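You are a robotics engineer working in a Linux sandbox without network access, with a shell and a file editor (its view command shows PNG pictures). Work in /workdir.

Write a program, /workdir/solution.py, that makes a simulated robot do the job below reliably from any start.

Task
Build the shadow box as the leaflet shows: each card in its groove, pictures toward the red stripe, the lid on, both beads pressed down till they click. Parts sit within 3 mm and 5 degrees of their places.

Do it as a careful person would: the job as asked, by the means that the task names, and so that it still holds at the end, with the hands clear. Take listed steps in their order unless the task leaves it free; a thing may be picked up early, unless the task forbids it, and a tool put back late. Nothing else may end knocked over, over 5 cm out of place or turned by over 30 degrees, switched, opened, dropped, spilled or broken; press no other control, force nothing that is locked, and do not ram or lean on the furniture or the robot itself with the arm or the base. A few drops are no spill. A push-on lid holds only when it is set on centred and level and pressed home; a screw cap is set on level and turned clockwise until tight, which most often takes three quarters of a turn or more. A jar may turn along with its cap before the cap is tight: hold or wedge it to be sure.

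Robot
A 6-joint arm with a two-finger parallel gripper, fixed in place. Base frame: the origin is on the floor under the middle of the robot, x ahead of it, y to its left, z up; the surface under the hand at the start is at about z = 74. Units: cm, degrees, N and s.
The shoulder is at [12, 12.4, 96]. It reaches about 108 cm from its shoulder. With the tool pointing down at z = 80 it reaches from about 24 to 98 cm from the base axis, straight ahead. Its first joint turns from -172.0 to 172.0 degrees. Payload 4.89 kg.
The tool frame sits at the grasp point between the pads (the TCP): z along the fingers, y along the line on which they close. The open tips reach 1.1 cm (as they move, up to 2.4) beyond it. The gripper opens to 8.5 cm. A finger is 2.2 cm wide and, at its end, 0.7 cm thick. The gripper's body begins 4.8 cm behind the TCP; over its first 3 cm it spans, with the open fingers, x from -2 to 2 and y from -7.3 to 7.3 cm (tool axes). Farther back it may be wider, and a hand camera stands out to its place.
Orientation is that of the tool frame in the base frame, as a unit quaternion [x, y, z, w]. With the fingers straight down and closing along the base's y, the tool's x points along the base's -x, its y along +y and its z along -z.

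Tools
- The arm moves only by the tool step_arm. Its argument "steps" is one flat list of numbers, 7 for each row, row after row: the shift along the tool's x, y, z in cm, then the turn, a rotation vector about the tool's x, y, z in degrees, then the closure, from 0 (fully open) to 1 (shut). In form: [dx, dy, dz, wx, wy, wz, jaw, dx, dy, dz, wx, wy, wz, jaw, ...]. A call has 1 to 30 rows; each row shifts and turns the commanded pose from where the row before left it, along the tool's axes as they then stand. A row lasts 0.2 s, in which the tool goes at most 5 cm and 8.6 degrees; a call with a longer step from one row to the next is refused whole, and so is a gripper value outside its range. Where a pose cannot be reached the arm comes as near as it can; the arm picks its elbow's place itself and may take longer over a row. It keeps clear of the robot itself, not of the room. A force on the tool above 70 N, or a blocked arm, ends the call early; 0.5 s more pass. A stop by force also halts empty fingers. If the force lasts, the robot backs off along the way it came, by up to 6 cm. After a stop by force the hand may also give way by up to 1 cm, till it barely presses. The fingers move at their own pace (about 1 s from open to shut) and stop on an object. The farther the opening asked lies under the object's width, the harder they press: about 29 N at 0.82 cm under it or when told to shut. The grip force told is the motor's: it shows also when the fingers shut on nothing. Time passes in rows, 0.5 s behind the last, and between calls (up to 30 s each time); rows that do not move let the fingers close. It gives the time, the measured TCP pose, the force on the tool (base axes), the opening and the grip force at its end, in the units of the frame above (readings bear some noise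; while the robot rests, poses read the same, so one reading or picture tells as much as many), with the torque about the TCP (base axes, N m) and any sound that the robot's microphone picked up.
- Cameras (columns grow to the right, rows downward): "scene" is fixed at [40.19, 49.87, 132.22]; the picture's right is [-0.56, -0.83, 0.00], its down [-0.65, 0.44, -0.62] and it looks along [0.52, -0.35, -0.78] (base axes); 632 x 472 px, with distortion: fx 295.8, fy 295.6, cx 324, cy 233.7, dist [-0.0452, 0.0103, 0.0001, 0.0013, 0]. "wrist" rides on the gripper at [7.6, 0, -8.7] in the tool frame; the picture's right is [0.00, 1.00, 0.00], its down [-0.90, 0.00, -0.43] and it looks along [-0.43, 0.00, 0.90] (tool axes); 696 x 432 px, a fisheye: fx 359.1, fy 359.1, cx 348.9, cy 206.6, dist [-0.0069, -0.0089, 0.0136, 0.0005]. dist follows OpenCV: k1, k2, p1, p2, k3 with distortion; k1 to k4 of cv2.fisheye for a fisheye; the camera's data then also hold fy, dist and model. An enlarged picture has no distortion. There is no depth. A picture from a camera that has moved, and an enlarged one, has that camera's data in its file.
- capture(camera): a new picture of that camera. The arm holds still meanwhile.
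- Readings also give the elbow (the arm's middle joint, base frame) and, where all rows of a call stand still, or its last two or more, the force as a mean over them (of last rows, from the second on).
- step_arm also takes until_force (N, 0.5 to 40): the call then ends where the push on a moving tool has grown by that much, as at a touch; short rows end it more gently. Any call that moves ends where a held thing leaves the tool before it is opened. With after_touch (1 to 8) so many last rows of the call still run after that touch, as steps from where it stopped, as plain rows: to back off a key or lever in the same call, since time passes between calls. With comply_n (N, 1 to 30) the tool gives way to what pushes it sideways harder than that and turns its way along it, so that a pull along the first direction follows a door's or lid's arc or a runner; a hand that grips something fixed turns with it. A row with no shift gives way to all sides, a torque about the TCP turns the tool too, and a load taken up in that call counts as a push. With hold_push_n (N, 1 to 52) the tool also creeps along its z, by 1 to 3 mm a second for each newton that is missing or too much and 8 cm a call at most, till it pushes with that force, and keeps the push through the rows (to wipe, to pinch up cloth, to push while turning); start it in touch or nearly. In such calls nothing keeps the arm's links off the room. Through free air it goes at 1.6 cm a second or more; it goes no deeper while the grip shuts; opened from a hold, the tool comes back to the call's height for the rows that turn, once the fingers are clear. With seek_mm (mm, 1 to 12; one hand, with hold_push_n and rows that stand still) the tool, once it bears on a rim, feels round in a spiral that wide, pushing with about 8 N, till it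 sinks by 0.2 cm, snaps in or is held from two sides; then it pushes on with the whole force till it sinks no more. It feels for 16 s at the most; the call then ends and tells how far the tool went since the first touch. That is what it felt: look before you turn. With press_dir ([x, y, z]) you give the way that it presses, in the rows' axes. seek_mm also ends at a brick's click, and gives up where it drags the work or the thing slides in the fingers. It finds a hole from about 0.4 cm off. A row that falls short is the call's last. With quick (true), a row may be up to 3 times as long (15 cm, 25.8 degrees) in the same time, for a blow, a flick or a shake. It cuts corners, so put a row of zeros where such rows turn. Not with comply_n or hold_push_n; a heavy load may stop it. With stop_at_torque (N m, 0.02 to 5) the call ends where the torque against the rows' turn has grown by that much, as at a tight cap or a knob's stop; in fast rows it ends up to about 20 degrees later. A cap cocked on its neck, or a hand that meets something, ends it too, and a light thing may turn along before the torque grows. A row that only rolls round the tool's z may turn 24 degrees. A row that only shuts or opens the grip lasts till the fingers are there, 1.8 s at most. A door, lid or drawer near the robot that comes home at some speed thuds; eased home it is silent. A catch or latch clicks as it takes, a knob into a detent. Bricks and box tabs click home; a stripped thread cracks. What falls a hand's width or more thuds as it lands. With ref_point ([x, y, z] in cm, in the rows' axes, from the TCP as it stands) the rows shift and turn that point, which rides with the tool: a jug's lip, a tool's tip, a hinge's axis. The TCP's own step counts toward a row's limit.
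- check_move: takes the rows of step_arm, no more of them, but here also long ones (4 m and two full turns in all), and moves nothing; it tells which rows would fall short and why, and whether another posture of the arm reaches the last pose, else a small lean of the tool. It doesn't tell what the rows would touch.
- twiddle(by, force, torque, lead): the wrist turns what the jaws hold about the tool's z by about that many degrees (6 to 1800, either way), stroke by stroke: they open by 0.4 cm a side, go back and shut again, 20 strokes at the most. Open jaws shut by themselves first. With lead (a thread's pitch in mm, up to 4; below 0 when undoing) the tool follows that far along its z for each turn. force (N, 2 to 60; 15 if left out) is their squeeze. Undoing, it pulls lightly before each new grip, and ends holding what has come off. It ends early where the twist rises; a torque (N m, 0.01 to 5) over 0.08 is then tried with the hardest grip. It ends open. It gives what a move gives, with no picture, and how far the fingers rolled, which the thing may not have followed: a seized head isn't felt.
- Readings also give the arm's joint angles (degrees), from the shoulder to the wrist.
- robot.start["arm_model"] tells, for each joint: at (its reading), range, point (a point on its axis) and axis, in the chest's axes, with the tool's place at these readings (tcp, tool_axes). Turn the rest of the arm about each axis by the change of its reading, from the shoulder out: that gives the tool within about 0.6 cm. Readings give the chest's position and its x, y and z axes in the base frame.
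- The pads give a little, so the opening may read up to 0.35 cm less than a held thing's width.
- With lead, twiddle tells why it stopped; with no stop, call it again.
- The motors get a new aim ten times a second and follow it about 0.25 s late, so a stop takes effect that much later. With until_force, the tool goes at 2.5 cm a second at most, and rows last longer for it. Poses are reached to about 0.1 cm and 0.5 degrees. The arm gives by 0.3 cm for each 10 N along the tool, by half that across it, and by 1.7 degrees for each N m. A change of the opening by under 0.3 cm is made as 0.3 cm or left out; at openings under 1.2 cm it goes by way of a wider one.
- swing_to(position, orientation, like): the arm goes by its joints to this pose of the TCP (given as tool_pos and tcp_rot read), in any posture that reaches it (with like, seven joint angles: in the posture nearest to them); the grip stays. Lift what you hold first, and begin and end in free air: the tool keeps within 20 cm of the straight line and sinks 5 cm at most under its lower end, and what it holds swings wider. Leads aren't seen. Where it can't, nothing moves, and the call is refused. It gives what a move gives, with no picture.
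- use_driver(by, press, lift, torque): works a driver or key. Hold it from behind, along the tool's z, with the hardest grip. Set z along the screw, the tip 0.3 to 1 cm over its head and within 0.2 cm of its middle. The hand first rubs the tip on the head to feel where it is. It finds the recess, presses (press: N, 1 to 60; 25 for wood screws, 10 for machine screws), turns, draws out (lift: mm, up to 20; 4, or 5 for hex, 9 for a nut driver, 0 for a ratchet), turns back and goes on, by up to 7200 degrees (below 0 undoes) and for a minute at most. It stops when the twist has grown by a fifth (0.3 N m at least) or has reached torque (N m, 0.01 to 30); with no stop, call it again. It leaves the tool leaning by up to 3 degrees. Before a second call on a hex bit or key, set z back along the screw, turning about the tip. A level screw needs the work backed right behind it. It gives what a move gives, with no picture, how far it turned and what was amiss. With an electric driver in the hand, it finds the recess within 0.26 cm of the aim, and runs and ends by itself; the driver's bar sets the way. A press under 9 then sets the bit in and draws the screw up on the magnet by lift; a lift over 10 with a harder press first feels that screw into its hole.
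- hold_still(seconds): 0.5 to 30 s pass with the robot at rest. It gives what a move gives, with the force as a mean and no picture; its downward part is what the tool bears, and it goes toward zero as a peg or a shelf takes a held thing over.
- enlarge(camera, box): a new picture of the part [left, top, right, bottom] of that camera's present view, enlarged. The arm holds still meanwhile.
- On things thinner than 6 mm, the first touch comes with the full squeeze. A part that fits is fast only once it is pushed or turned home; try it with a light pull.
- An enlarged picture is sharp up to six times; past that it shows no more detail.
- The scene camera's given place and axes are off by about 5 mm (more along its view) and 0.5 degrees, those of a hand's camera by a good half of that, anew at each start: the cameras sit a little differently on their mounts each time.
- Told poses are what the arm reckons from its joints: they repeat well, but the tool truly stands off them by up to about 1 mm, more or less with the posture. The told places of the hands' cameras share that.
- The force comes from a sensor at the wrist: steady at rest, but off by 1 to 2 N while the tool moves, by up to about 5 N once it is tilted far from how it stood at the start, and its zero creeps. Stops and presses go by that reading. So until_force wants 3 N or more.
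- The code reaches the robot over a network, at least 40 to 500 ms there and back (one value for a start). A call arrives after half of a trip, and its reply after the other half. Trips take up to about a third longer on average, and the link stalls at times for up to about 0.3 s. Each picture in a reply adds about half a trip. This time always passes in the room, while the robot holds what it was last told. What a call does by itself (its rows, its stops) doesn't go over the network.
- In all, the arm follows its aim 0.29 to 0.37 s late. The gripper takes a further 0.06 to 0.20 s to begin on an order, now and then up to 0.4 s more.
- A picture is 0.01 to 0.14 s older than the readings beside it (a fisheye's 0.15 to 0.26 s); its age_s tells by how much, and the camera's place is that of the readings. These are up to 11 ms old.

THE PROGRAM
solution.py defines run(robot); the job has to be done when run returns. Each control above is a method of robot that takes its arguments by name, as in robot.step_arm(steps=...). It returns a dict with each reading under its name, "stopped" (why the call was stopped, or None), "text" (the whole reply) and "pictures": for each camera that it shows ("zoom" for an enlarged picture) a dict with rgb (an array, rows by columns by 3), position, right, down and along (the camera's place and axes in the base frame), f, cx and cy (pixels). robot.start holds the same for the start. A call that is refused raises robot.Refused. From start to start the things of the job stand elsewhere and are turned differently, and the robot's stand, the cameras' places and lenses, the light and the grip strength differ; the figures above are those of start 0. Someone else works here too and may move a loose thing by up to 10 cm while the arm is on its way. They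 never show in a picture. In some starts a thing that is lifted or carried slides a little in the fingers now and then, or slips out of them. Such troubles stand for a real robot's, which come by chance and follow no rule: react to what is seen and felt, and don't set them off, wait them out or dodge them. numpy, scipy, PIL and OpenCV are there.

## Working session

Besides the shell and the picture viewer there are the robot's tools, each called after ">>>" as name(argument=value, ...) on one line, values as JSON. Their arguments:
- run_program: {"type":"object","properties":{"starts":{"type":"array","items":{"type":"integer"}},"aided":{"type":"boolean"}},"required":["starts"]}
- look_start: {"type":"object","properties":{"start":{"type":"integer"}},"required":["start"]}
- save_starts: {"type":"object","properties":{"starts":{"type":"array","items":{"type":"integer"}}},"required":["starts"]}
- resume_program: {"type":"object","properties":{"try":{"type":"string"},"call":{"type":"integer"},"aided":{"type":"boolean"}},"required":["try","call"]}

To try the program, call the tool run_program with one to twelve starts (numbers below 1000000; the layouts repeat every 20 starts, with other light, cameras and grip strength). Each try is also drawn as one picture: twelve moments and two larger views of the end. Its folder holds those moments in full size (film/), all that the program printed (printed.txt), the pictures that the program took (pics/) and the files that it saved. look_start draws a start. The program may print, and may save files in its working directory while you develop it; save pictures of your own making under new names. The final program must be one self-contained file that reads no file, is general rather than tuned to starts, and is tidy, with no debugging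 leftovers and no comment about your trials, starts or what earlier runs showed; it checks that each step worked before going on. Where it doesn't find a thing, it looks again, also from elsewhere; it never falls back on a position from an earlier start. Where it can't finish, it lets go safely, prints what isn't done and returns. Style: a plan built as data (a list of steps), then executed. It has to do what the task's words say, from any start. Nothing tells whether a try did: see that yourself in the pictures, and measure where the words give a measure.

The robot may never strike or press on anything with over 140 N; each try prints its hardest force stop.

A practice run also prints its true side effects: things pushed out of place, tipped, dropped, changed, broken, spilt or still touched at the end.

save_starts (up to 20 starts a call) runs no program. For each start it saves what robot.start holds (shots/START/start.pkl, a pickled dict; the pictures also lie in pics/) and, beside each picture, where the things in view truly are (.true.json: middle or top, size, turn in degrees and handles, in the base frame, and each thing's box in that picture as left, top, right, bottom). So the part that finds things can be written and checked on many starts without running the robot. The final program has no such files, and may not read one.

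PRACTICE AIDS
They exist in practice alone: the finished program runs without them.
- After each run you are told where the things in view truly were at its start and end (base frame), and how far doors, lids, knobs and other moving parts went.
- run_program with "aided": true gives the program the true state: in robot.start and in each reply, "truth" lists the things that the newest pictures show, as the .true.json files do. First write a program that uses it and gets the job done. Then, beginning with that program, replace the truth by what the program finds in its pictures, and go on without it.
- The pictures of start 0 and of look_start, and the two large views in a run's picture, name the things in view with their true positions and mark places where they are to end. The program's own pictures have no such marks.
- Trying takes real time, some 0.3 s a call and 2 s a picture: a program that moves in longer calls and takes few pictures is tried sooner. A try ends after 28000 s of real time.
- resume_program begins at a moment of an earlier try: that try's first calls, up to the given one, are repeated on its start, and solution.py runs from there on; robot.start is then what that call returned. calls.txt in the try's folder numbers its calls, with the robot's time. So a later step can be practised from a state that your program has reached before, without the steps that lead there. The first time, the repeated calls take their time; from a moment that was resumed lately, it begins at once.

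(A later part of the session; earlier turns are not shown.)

>>> run_program(starts=[60,61,62,63,64,65,66,67,68,69])

```text
start 60: the program ran to its end; ended at 788 s after 363 calls; force stops 0; side effects: none; picture: runs/034_start60/film.png
truly, at the start (base frame, cm): yellow sunset card middle [66.5, 57.0, 80.1], turned -90.0 degrees; purple hill card middle [66.5, 10.0, 80.1], turned -90.0 degrees; red town card middle [57.5, 49.0, 80.1], turned -90.0 degrees; green tree card middle [57.5, 10.0, 80.1], turned -90.0 degrees; blue river card middle [48.5, 46.0, 80.1], turned -90.0 degrees; cream arch card middle [48.5, 10.0, 80.1], turned -90.0 degrees; slotted lid middle [65.2, -10.3, 76.6], turned -160.0 degrees; red end bead middle [63.9, 37.5, 76.1], turned 68.0 degrees; red end bead middle [60.4, 44.4, 76.1], turned -79.0 degrees; grooved case middle [55.0, 28.0, 81.8], turned -90.0 degrees; shadow box project board middle [58.0, 28.0, 75.7], turned -90.0 degrees
truly, at the end (base frame, cm): yellow sunset card middle [59.7, 28.2, 81.7], turned -90.0 degrees; purple hill card middle [57.8, 28.2, 81.7], turned -90.0 degrees; red town card middle [56.0, 28.2, 81.7], turned -90.0 degrees; green tree card middle [54.1, 28.1, 81.7], turned -90.0 degrees; blue river card middle [52.2, 28.2, 81.7], turned -90.0 degrees; cream arch card middle [50.4, 28.1, 81.7], turned -90.0 degrees; slotted lid middle [55.0, 28.2, 88.4], turned -90.0 degrees; red end bead middle [55.0, 35.4, 88.5], turned -116.0 degrees; red end bead middle [55.1, 20.8, 88.5], turned 105.0 degrees; grooved case middle [55.1, 28.1, 81.8], turned -90.0 degrees; shadow box project board middle [58.0, 28.0, 75.7], turned -90.0 degrees; shadow box leaflet middle [87.2, 22.3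, 87.3], turned -90.0 degrees
purple hill card: it slipped out of the fingers
first bead: it isn't where it was
The shadow box is built.

start 61: the program ran to its end; ended at 682 s after 343 calls; force stops 0; side effects: none; picture: runs/034_start61/film.png
truly, at the start (base frame, cm): yellow sunset card middle [71.5, 67.0, 80.1], turned -90.0 degrees; purple hill card middle [71.5, 20.0, 80.1], turned -90.0 degrees; red town card middle [62.5, 59.0, 80.1], turned -90.0 degrees; green tree card middle [62.5, 20.0, 80.1], turned -90.0 degrees; blue river card middle [53.5, 56.0, 80.1], turned -90.0 degrees; cream arch card middle [53.5, 20.0, 80.1], turned -90.0 degrees; slotted lid middle [63.1, 0.4, 76.6], turned 176.0 degrees; red end bead middle [71.1, 50.2, 76.1], turned 83.0 degrees; red end bead middle [48.9, 50.6, 75.0], turned -86.0 degrees
truly, at the end (base frame, cm): yellow sunset card middle [64.8, 38.0, 81.7], turned -90.0 degrees; purple hill card middle [62.8, 38.0, 81.7], turned -90.0 degrees; red town card middle [60.9, 37.9, 81.7], turned -90.0 degrees; green tree card middle [59.1, 38.0, 81.7], turned -90.0 degrees; blue river card middle [57.2, 38.0, 81.7], turned -90.0 degrees; cream arch card middle [55.3, 38.0, 81.7], turned -90.0 degrees; slotted lid middle [60.1, 38.1, 88.4], turned -90.0 degrees; red end bead middle [60.1, 45.3, 88.5], turned -172.0 degrees; red end bead middle [60.0, 30.7, 88.5], turned -8.0 degrees; grooved case middle [60.1, 38.0, 81.8], turned -90.0 degrees; shadow box project board middle [63.0, 38.0, 75.7], turned -90.0 degrees; shadow box leaflet middle [87.8, 44.6, 87.3], turned -87.0 degrees
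The shadow box is built.

start 62: the program ran to its end; ended at 907 s after 379 calls; force stops 0; side effects: none; picture: runs/034_start62/film.png
truly, at the start (base frame, cm): yellow sunset card middle [71.5, 57.0, 80.1], turned -90.0 degrees; purple hill card middle [71.5, 10.0, 80.1], turned -90.0 degrees; red town card middle [62.5, 49.0, 80.1], turned -90.0 degrees; green tree card middle [62.5, 10.0, 80.1], turned -90.0 degrees; blue river card middle [53.5, 46.0, 80.1], turned -90.0 degrees; cream arch card middle [53.5, 10.0, 80.1], turned -90.0 degrees; slotted lid middle [71.1, -8.5, 76.6], turned 157.0 degrees; red end bead middle [44.0, 38.2, 74.9], turned 87.0 degrees; red end bead middle [70.7, 44.4, 76.1], turned 163.0 degrees
truly, at the end (base frame, cm): yellow sunset card middle [64.7, 28.1, 81.7], turned -90.0 degrees; purple hill card middle [62.8, 28.0, 81.7], turned -90.0 degrees; red town card middle [60.9, 28.0, 81.7], turned -90.0 degrees; green tree card middle [59.0, 28.0, 81.7], turned -90.0 degrees; blue river card middle [57.1, 28.1, 81.7], turned -90.0 degrees; cream arch card middle [55.3, 28.0, 81.7], turned -90.0 degrees; slotted lid middle [60.0, 28.0, 88.4], turned 90.0 degrees; red end bead middle [60.0, 20.7, 88.5], turned -153.0 degrees; red end bead middle [60.0, 35.3, 88.5], turned -17.0 degrees; grooved case middle [60.0, 28.0, 81.8], turned -90.0 degrees; shadow box project board middle [63.0, 28.0, 75.7], turned -90.0 degrees; shadow box leaflet middle [90.6, 36.0, 87.3], turned -86.0 degrees
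The shadow box is built.

start 63: the program ran to its end; ended at 709 s after 341 calls; force stops 0; side effects: none; picture: runs/034_start63/film.png
truly, at the start (base frame, cm): yellow sunset card middle [66.5, 57.0, 80.1], turned -90.0 degrees; purple hill card middle [66.5, 10.0, 80.1], turned -90.0 degrees; red town card middle [57.5, 49.0, 80.1], turned -90.0 degrees; green tree card middle [57.5, 10.0, 80.1], turned -90.0 degrees; blue river card middle [48.5, 46.0, 80.1], turned -90.0 degrees; cream arch card middle [48.5, 10.0, 80.1], turned -90.0 degrees; slotted lid middle [59.0, -16.1, 76.5], turned -107.0 degrees; red end bead middle [66.3, 33.2, 76.1], turned 81.0 degrees; grooved case middle [55.0, 28.0, 81.8], turned -90.0 degrees; shadow box project board middle [58.0, 28.0, 75.7], turned -90.0 degrees
truly, at the end (base frame, cm): yellow sunset card middle [59.8, 28.0, 81.7], turned -90.0 degrees; purple hill card middle [57.9, 28.0, 81.7], turned -90.0 degrees; red town card middle [55.9, 28.0, 81.7], turned -90.0 degrees; green tree card middle [54.0, 28.0, 81.7], turned -90.0 degrees; blue river card middle [52.2, 28.0, 81.7], turned -90.0 degrees; cream arch card middle [50.3, 28.0, 81.7], turned -90.0 degrees; slotted lid middle [55.1, 28.0, 88.4], turned -90.0 degrees; red end bead middle [55.0, 20.7, 88.5], turned 90.0 degrees; red end bead middle [55.0, 35.3, 88.5], turned -129.0 degrees; grooved case middle [55.0, 28.0, 81.8], turned -90.0 degrees; shadow box project board middle [58.0, 28.0, 75.7], turned -90.0 degrees; shadow box leaflet middle [84.3, 24.8, 87.3], turned -96.0 degrees
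The shadow box is built.

start 64: the program ran to its end; ended at 908 s after 409 calls; force stops 0; side effects: none; picture: runs/034_start64/film.png
truly, at the start (base frame, cm): yellow sunset card middle [76.5, 37.0, 80.1], turned -90.0 degrees; purple hill card middle [76.5, -10.0, 80.1], turned -90.0 degrees; red town card middle [67.5, 29.0, 80.1], turned -90.0 degrees; green tree card middle [67.5, -10.0, 80.1], turned -90.0 degrees; blue river card middle [58.5, 26.0, 80.1], turned -90.0 degrees; cream arch card middle [58.5, -10.0, 80.1], turned -90.0 degrees; slotted lid middle [75.1, -34.7, 76.6], turned 12.0 degrees; red end bead middle [73.1, 37.3, 76.1], turned 114.0 degrees; red end bead middle [83.0, 40.3, 75.0], turned -53.0 degrees; grooved case middle [65.0, 8.0, 81.8], turned -90.0 degrees; shadow box project board middle [68.0, 8.0, 75.7], turned -90.0 degrees
truly, at the end (base frame, cm): yellow sunset card middle [69.8, 8.0, 81.7], turned -90.0 degrees; purple hill card middle [67.8, 7.9, 81.7], turned -90.0 degrees; red town card middle [65.9, 7.9, 81.7], turned -90.0 degrees; green tree card middle [64.0, 8.0, 81.7], turned -90.0 degrees; blue river card middle [62.1, 8.0, 81.7], turned -90.0 degrees; cream arch card middle [60.3, 8.1, 81.7], turned -90.0 degrees; slotted lid middle [64.9, 8.0, 88.4], turned -90.0 degrees; red end bead middle [65.0, 15.3, 88.5], turned -71.0 degrees; red end bead middle [65.0, 0.7, 88.5], turned 16.0 degrees; grooved case middle [65.0, 8.0, 81.8], turned -90.0 degrees; shadow box project board middle [68.0, 8.0, 75.7], turned -90.0 degrees; shadow box leaflet middle [96.4, 0.3, 87.3], turned -93.0 degrees
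The shadow box is built.

start 65: the program ran to its end; ended at 828 s after 443 calls; force stops 0; side effects: none; picture: runs/034_start65/film.png
truly, at the start (base frame, cm): yellow sunset card middle [66.5, 67.0, 80.1], turned -90.0 degrees; purple hill card middle [66.5, 20.0, 80.1], turned -90.0 degrees; red town card middle [57.5, 59.0, 80.1], turned -90.0 degrees; green tree card middle [57.5, 20.0, 80.1], turned -90.0 degrees; blue river card middle [48.5, 56.0, 80.1], turned -90.0 degrees; cream arch card middle [48.5, 20.0, 80.1], turned -90.0 degrees; slotted lid middle [65.7, -4.2, 76.6], turned 111.0 degrees; red end bead middle [61.3, 58.1, 76.1], turned 160.0 degrees; red end bead middle [39.2, 67.8, 74.9], turned 83.0 degrees
truly, at the end (base frame, cm): yellow sunset card middle [59.7, 38.0, 81.7], turned -90.0 degrees; purple hill card middle [57.8, 38.0, 81.7], turned -90.0 degrees; red town card middle [55.9, 38.0, 81.7], turned -90.0 degrees; green tree card middle [54.0, 38.0, 81.7], turned -90.0 degrees; blue river card middle [52.1, 38.0, 81.7], turned -90.0 degrees; cream arch card middle [50.3, 38.1, 81.7], turned -90.0 degrees; slotted lid middle [54.9, 38.1, 88.4], turned 90.0 degrees; red end bead middle [55.1, 45.3, 88.5], turned -19.0 degrees; red end bead middle [55.0, 30.7, 88.5], turned 25.0 degrees; grooved case middle [55.0, 38.0, 81.8], turned -90.0 degrees; shadow box project board middle [58.0, 38.0, 75.7], turned -90.0 degrees; shadow box leaflet middle [85.4, 45.0, 87.3], turned -93.0 degrees
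first bead: it isn't where it was
The shadow box is built.

start 66: the program ran to its end; ended at 742 s after 338 calls; force stops 0; side effects: none; picture: runs/034_start66/film.png
truly, at the start (base frame, cm): yellow sunset card middle [66.5, 52.0, 80.1], turned -90.0 degrees; purple hill card middle [66.5, 5.0, 80.1], turned -90.0 degrees; red town card middle [57.5, 44.0, 80.1], turned -90.0 degrees; green tree card middle [57.5, 5.0, 80.1], turned -90.0 degrees; blue river card middle [48.5, 41.0, 80.1], turned -90.0 degrees; cream arch card middle [48.5, 5.0, 80.1], turned -90.0 degrees; slotted lid middle [57.1, -11.1, 76.6], turned -17.0 degrees; red end bead middle [63.2, 37.3, 76.1], turned -140.0 degrees; red end bead middle [52.4, 47.4, 76.1], turned 151.0 degrees
truly, at the end (base frame, cm): yellow sunset card middle [59.7, 23.0, 81.7], turned -90.0 degrees; purple hill card middle [57.8, 23.0, 81.7], turned -90.0 degrees; red town card middle [55.9, 23.0, 81.7], turned -90.0 degrees; green tree card middle [54.0, 23.0, 81.7], turned -90.0 degrees; blue river card middle [52.1, 23.1, 81.7], turned -90.0 degrees; cream arch card middle [50.3, 23.1, 81.7], turned -90.0 degrees; slotted lid middle [55.1, 23.0, 88.4], turned -90.0 degrees; red end bead middle [55.0, 30.3, 88.5], turned -4.0 degrees; red end bead middle [55.0, 15.7, 88.5], turned -29.0 degrees; grooved case middle [55.0, 23.0, 81.8], turned -90.0 degrees; shadow box project board middle [58.0, 23.0, 75.7], turned -90.0 degrees; shadow box leaflet middle [85.1, 28.7, 87.3], turned -87.0 degrees
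cream arch card: it slipped out of the fingers
The shadow box is built.

start 67: the program ran to its end; ended at 663 s after 344 calls; force stops 0; side effects: none; picture: runs/034_start67/film.png
truly, at the start (base frame, cm): yellow sunset card middle [66.5, 57.0, 80.1], turned -90.0 degrees; purple hill card middle [66.5, 10.0, 80.1], turned -90.0 degrees; red town card middle [57.5, 49.0, 80.1], turned -90.0 degrees; green tree card middle [57.5, 10.0, 80.1], turned -90.0 degrees; blue river card middle [48.5, 46.0, 80.1], turned -90.0 degrees; cream arch card middle [48.5, 10.0, 80.1], turned -90.0 degrees; slotted lid middle [60.5, -14.2, 76.6], turned -56.0 degrees; red end bead middle [54.3, 56.3, 76.1], turned 60.0 degrees
truly, at the end (base frame, cm): yellow sunset card middle [59.8, 27.8, 81.7], turned -91.0 degrees; purple hill card middle [57.8, 27.8, 81.7], turned -91.0 degrees; red town card middle [55.9, 28.0, 81.7], turned -91.0 degrees; green tree card middle [54.0, 27.9, 81.7], turned -91.0 degrees; blue river card middle [52.1, 27.9, 81.7], turned -91.0 degrees; cream arch card middle [50.3, 28.0, 81.7], turned -91.0 degrees; slotted lid middle [55.0, 28.0, 88.4], turned 89.0 degrees; red end bead middle [55.1, 35.2, 88.5], turned -120.0 degrees; red end bead middle [54.9, 20.6, 88.5], turned 65.0 degrees; grooved case middle [55.0, 27.9, 81.8], turned -91.0 degrees; shadow box project board middle [58.0, 28.0, 75.7], turned -90.0 degrees; shadow box leaflet middle [85.1, 27.4, 87.3], turned -85.0 degrees
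The shadow box is built.

start 68: the program ran to its end; ended at 895 s after 437 calls; force stops 0; side effects: none; picture: runs/034_start68/film.png
truly, at the start (base frame, cm): yellow sunset card middle [76.5, 27.0, 80.1], turned -90.0 degrees; purple hill card middle [76.5, -20.0, 80.1], turned -90.0 degrees; red town card middle [67.5, 19.0, 80.1], turned -90.0 degrees; green tree card middle [67.5, -20.0, 80.1], turned -90.0 degrees; blue river card middle [58.5, 16.0, 80.1], turned -90.0 degrees; cream arch card middle [58.5, -20.0, 80.1], turned -90.0 degrees; slotted lid middle [71.6, -42.9, 76.6], turned 123.0 degrees; red end bead middle [49.0, 2.4, 75.0], turned -94.0 degrees; red end bead middle [73.5, 10.7, 76.1], turned -53.0 degrees; grooved case middle [65.0, -2.0, 81.8], turned -90.0 degrees; shadow box project board middle [68.0, -2.0, 75.7], turned -90.0 degrees; shadow box leaflet middle [94.2, -3.4, 87.3], turned -96.0 degrees
truly, at the end (base frame, cm): yellow sunset card middle [69.8, -2.0, 81.7], turned -90.0 degrees; purple hill card middle [67.8, -2.1, 81.7], turned -90.0 degrees; red town card middle [65.9, -2.0, 81.7], turned -90.0 degrees; green tree card middle [64.0, -2.0, 81.7], turned -90.0 degrees; blue river card middle [62.1, -2.0, 81.7], turned -90.0 degrees; cream arch card middle [60.3, -2.0, 81.7], turned -90.0 degrees; slotted lid middle [64.9, -2.1, 88.4], turned -90.0 degrees; red end bead middle [65.0, -9.3, 88.5], turned 141.0 degrees; red end bead middle [65.0, 5.3, 88.5], turned 108.0 degrees; grooved case middle [65.0, -2.0, 81.8], turned -90.0 degrees; shadow box project board middle [68.0, -2.0, 75.7], turned -90.0 degrees; shadow box leaflet middle [94.2, -3.4, 87.3], turned -96.0 degrees
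first bead: it isn't where it was
The shadow box is built.

start 69: the program ran to its end; ended at 591 s after 315 calls; force stops 0; side effects: none; picture: runs/034_start69/film.png
truly, at the start (base frame, cm): yellow sunset card middle [87.3, -20.9, 80.1], turned -135.0 degrees; purple hill card middle [54.1, -54.1, 80.1], turned -135.0 degrees; red town card middle [75.3, -20.2, 80.1], turned -135.0 degrees; green tree card middle [47.7, -47.7, 80.1], turned -135.0 degrees; blue river card middle [66.8, -15.9, 80.1], turned -135.0 degrees; cream arch card middle [41.4, -41.4, 80.1], turned -135.0 degrees; slotted lid middle [38.0, -61.0, 76.6], turned -45.0 degrees; red end bead middle [83.7, -14.7, 76.1], turned 123.0 degrees; red end bead middle [59.9, -18.9, 76.1], turned -19.0 degrees; grooved case middle [58.7, -33.2, 81.8], turned -135.0 degrees
truly, at the end (base frame, cm): yellow sunset card middle [62.1, -36.6, 81.7], turned -135.0 degrees; purple hill card middle [60.8, -35.2, 81.7], turned -135.0 degrees; red town card middle [59.4, -33.8, 81.7], turned -135.0 degrees; green tree card middle [58.1, -32.6, 81.7], turned -135.0 degrees; blue river card middle [56.7, -31.2, 81.7], turned -135.0 degrees; cream arch card middle [55.4, -29.9, 81.7], turned -135.0 degrees; slotted lid middle [58.8, -33.2, 88.4], turned 45.0 degrees; red end bead middle [63.9, -28.1, 88.5], turned -102.0 degrees; red end bead middle [53.6, -38.4, 88.5], turned -34.0 degrees; grooved case middle [58.8, -33.2, 81.8], turned -135.0 degrees; shadow box project board middle [60.8, -35.4, 75.7], turned -135.0 degrees; shadow box leaflet middle [72.5, -62.7, 87.3], turned -140.0 degrees
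The shadow box is built.
```

```bash
cd /workdir; md5sum solution.py runs/033_start50/solution.py runs/034_start69/solution.py; grep -c "truth\|DEBUG" solution.py; python - <<'E'
import glob,cv2,numpy as np
ims=[cv2.imread(sorted(glob.glob(f'runs/034_start{n}/film/*.png'))[-1]) for n in (60,66,68,69)]
ims=[cv2.resize(i,(948,708),interpolation=cv2.INTER_CUBIC) for i in ims]
cv2.imwrite('/tmp/m.png',np.vstack([np.hstack(ims[:2]),np.hstack(ims[2:])]))
E
```

```text
050de5a7f46e111142f49e3f4af56265  solution.py
050de5a7f46e111142f49e3f4af56265  runs/033_start50/solution.py
050de5a7f46e111142f49e3f4af56265  runs/034_start69/solution.py
0
```

View /tmp/m.png

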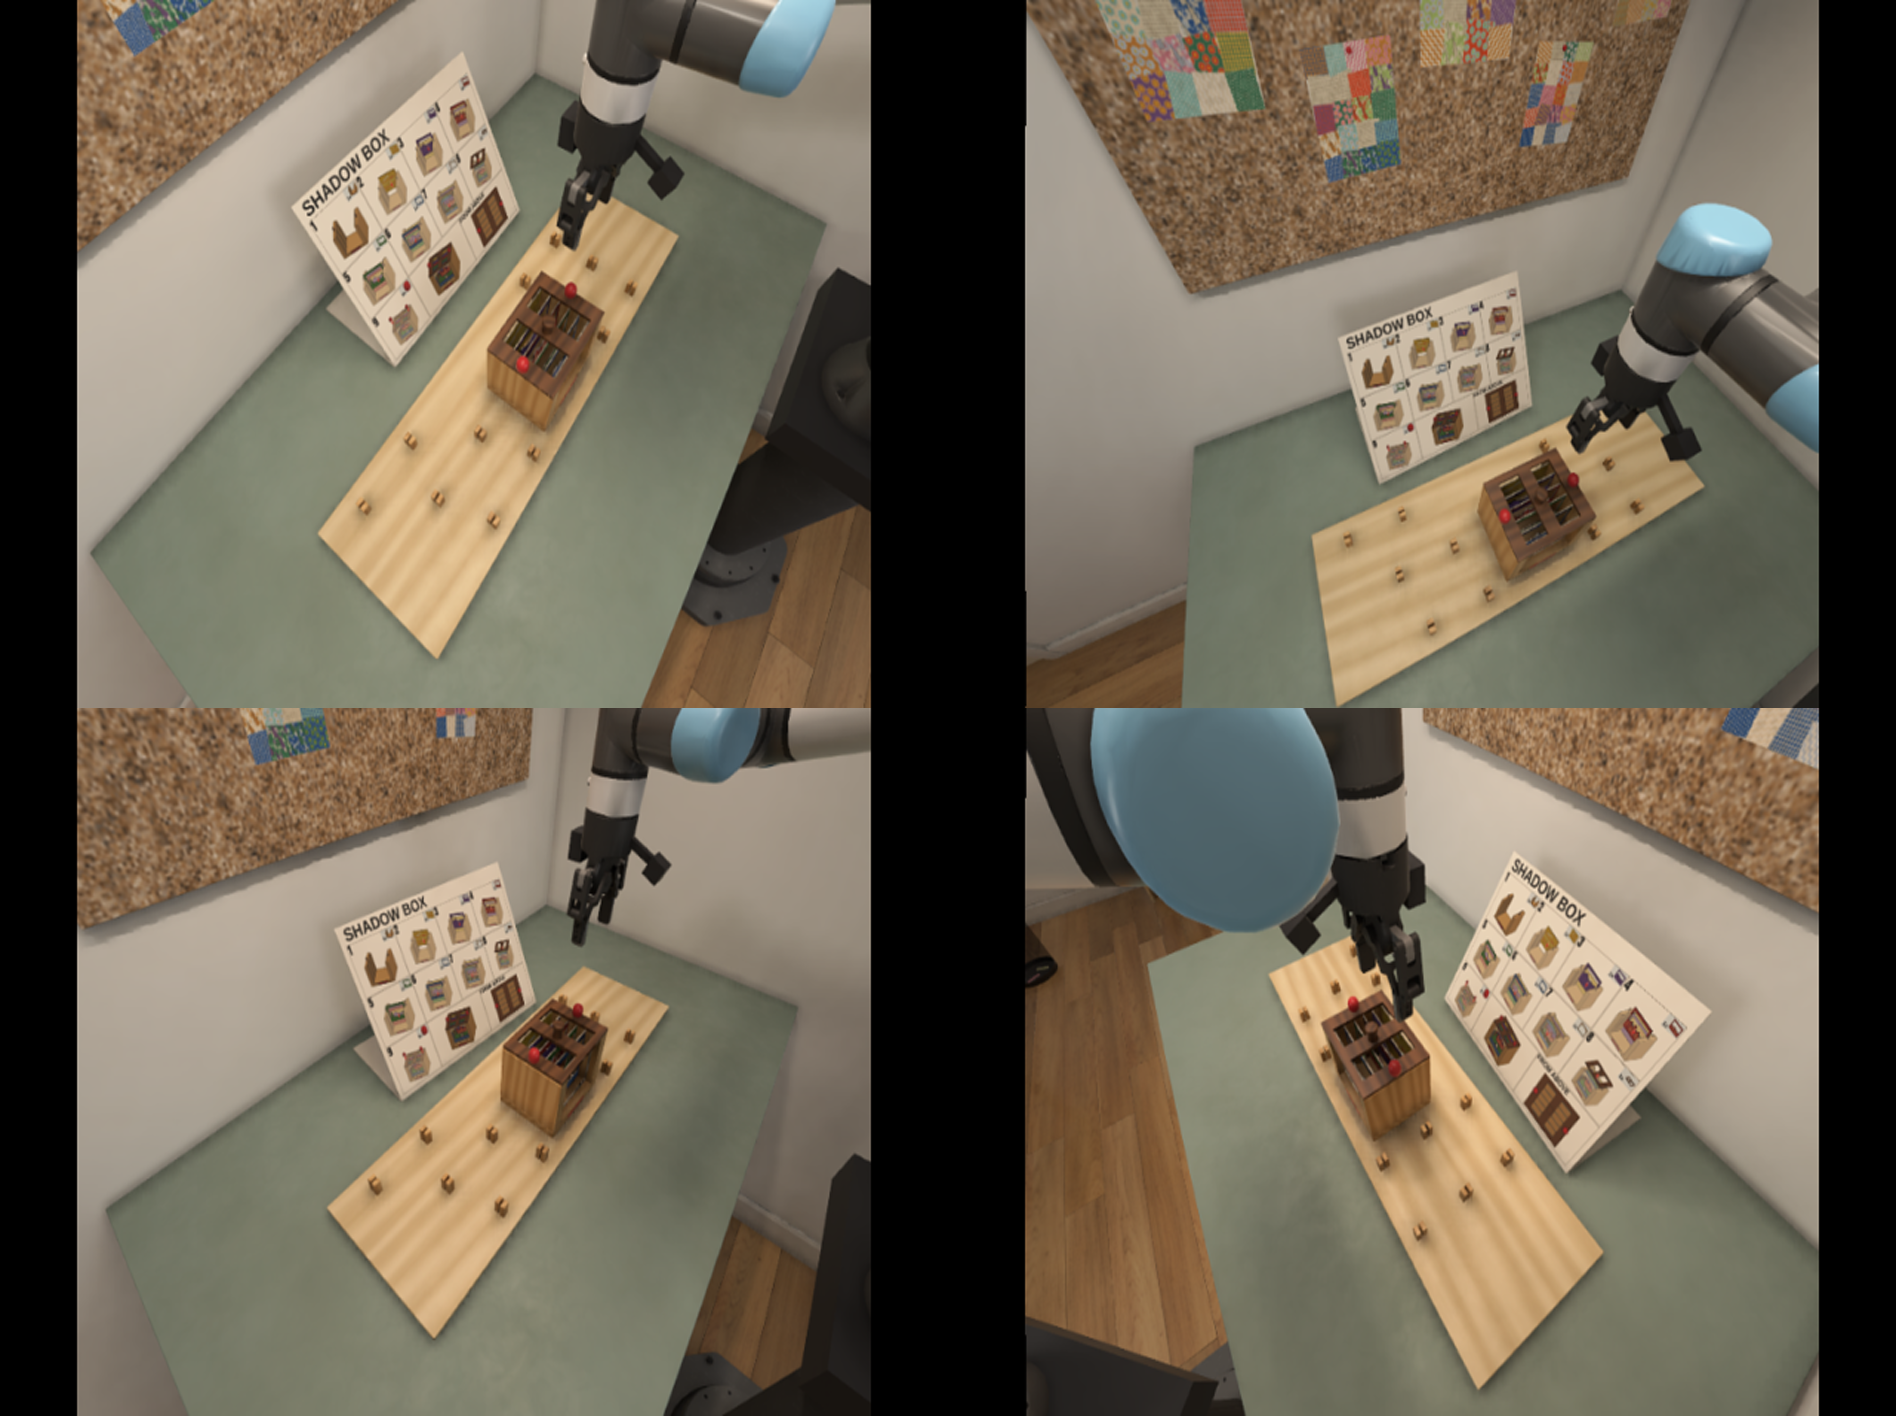

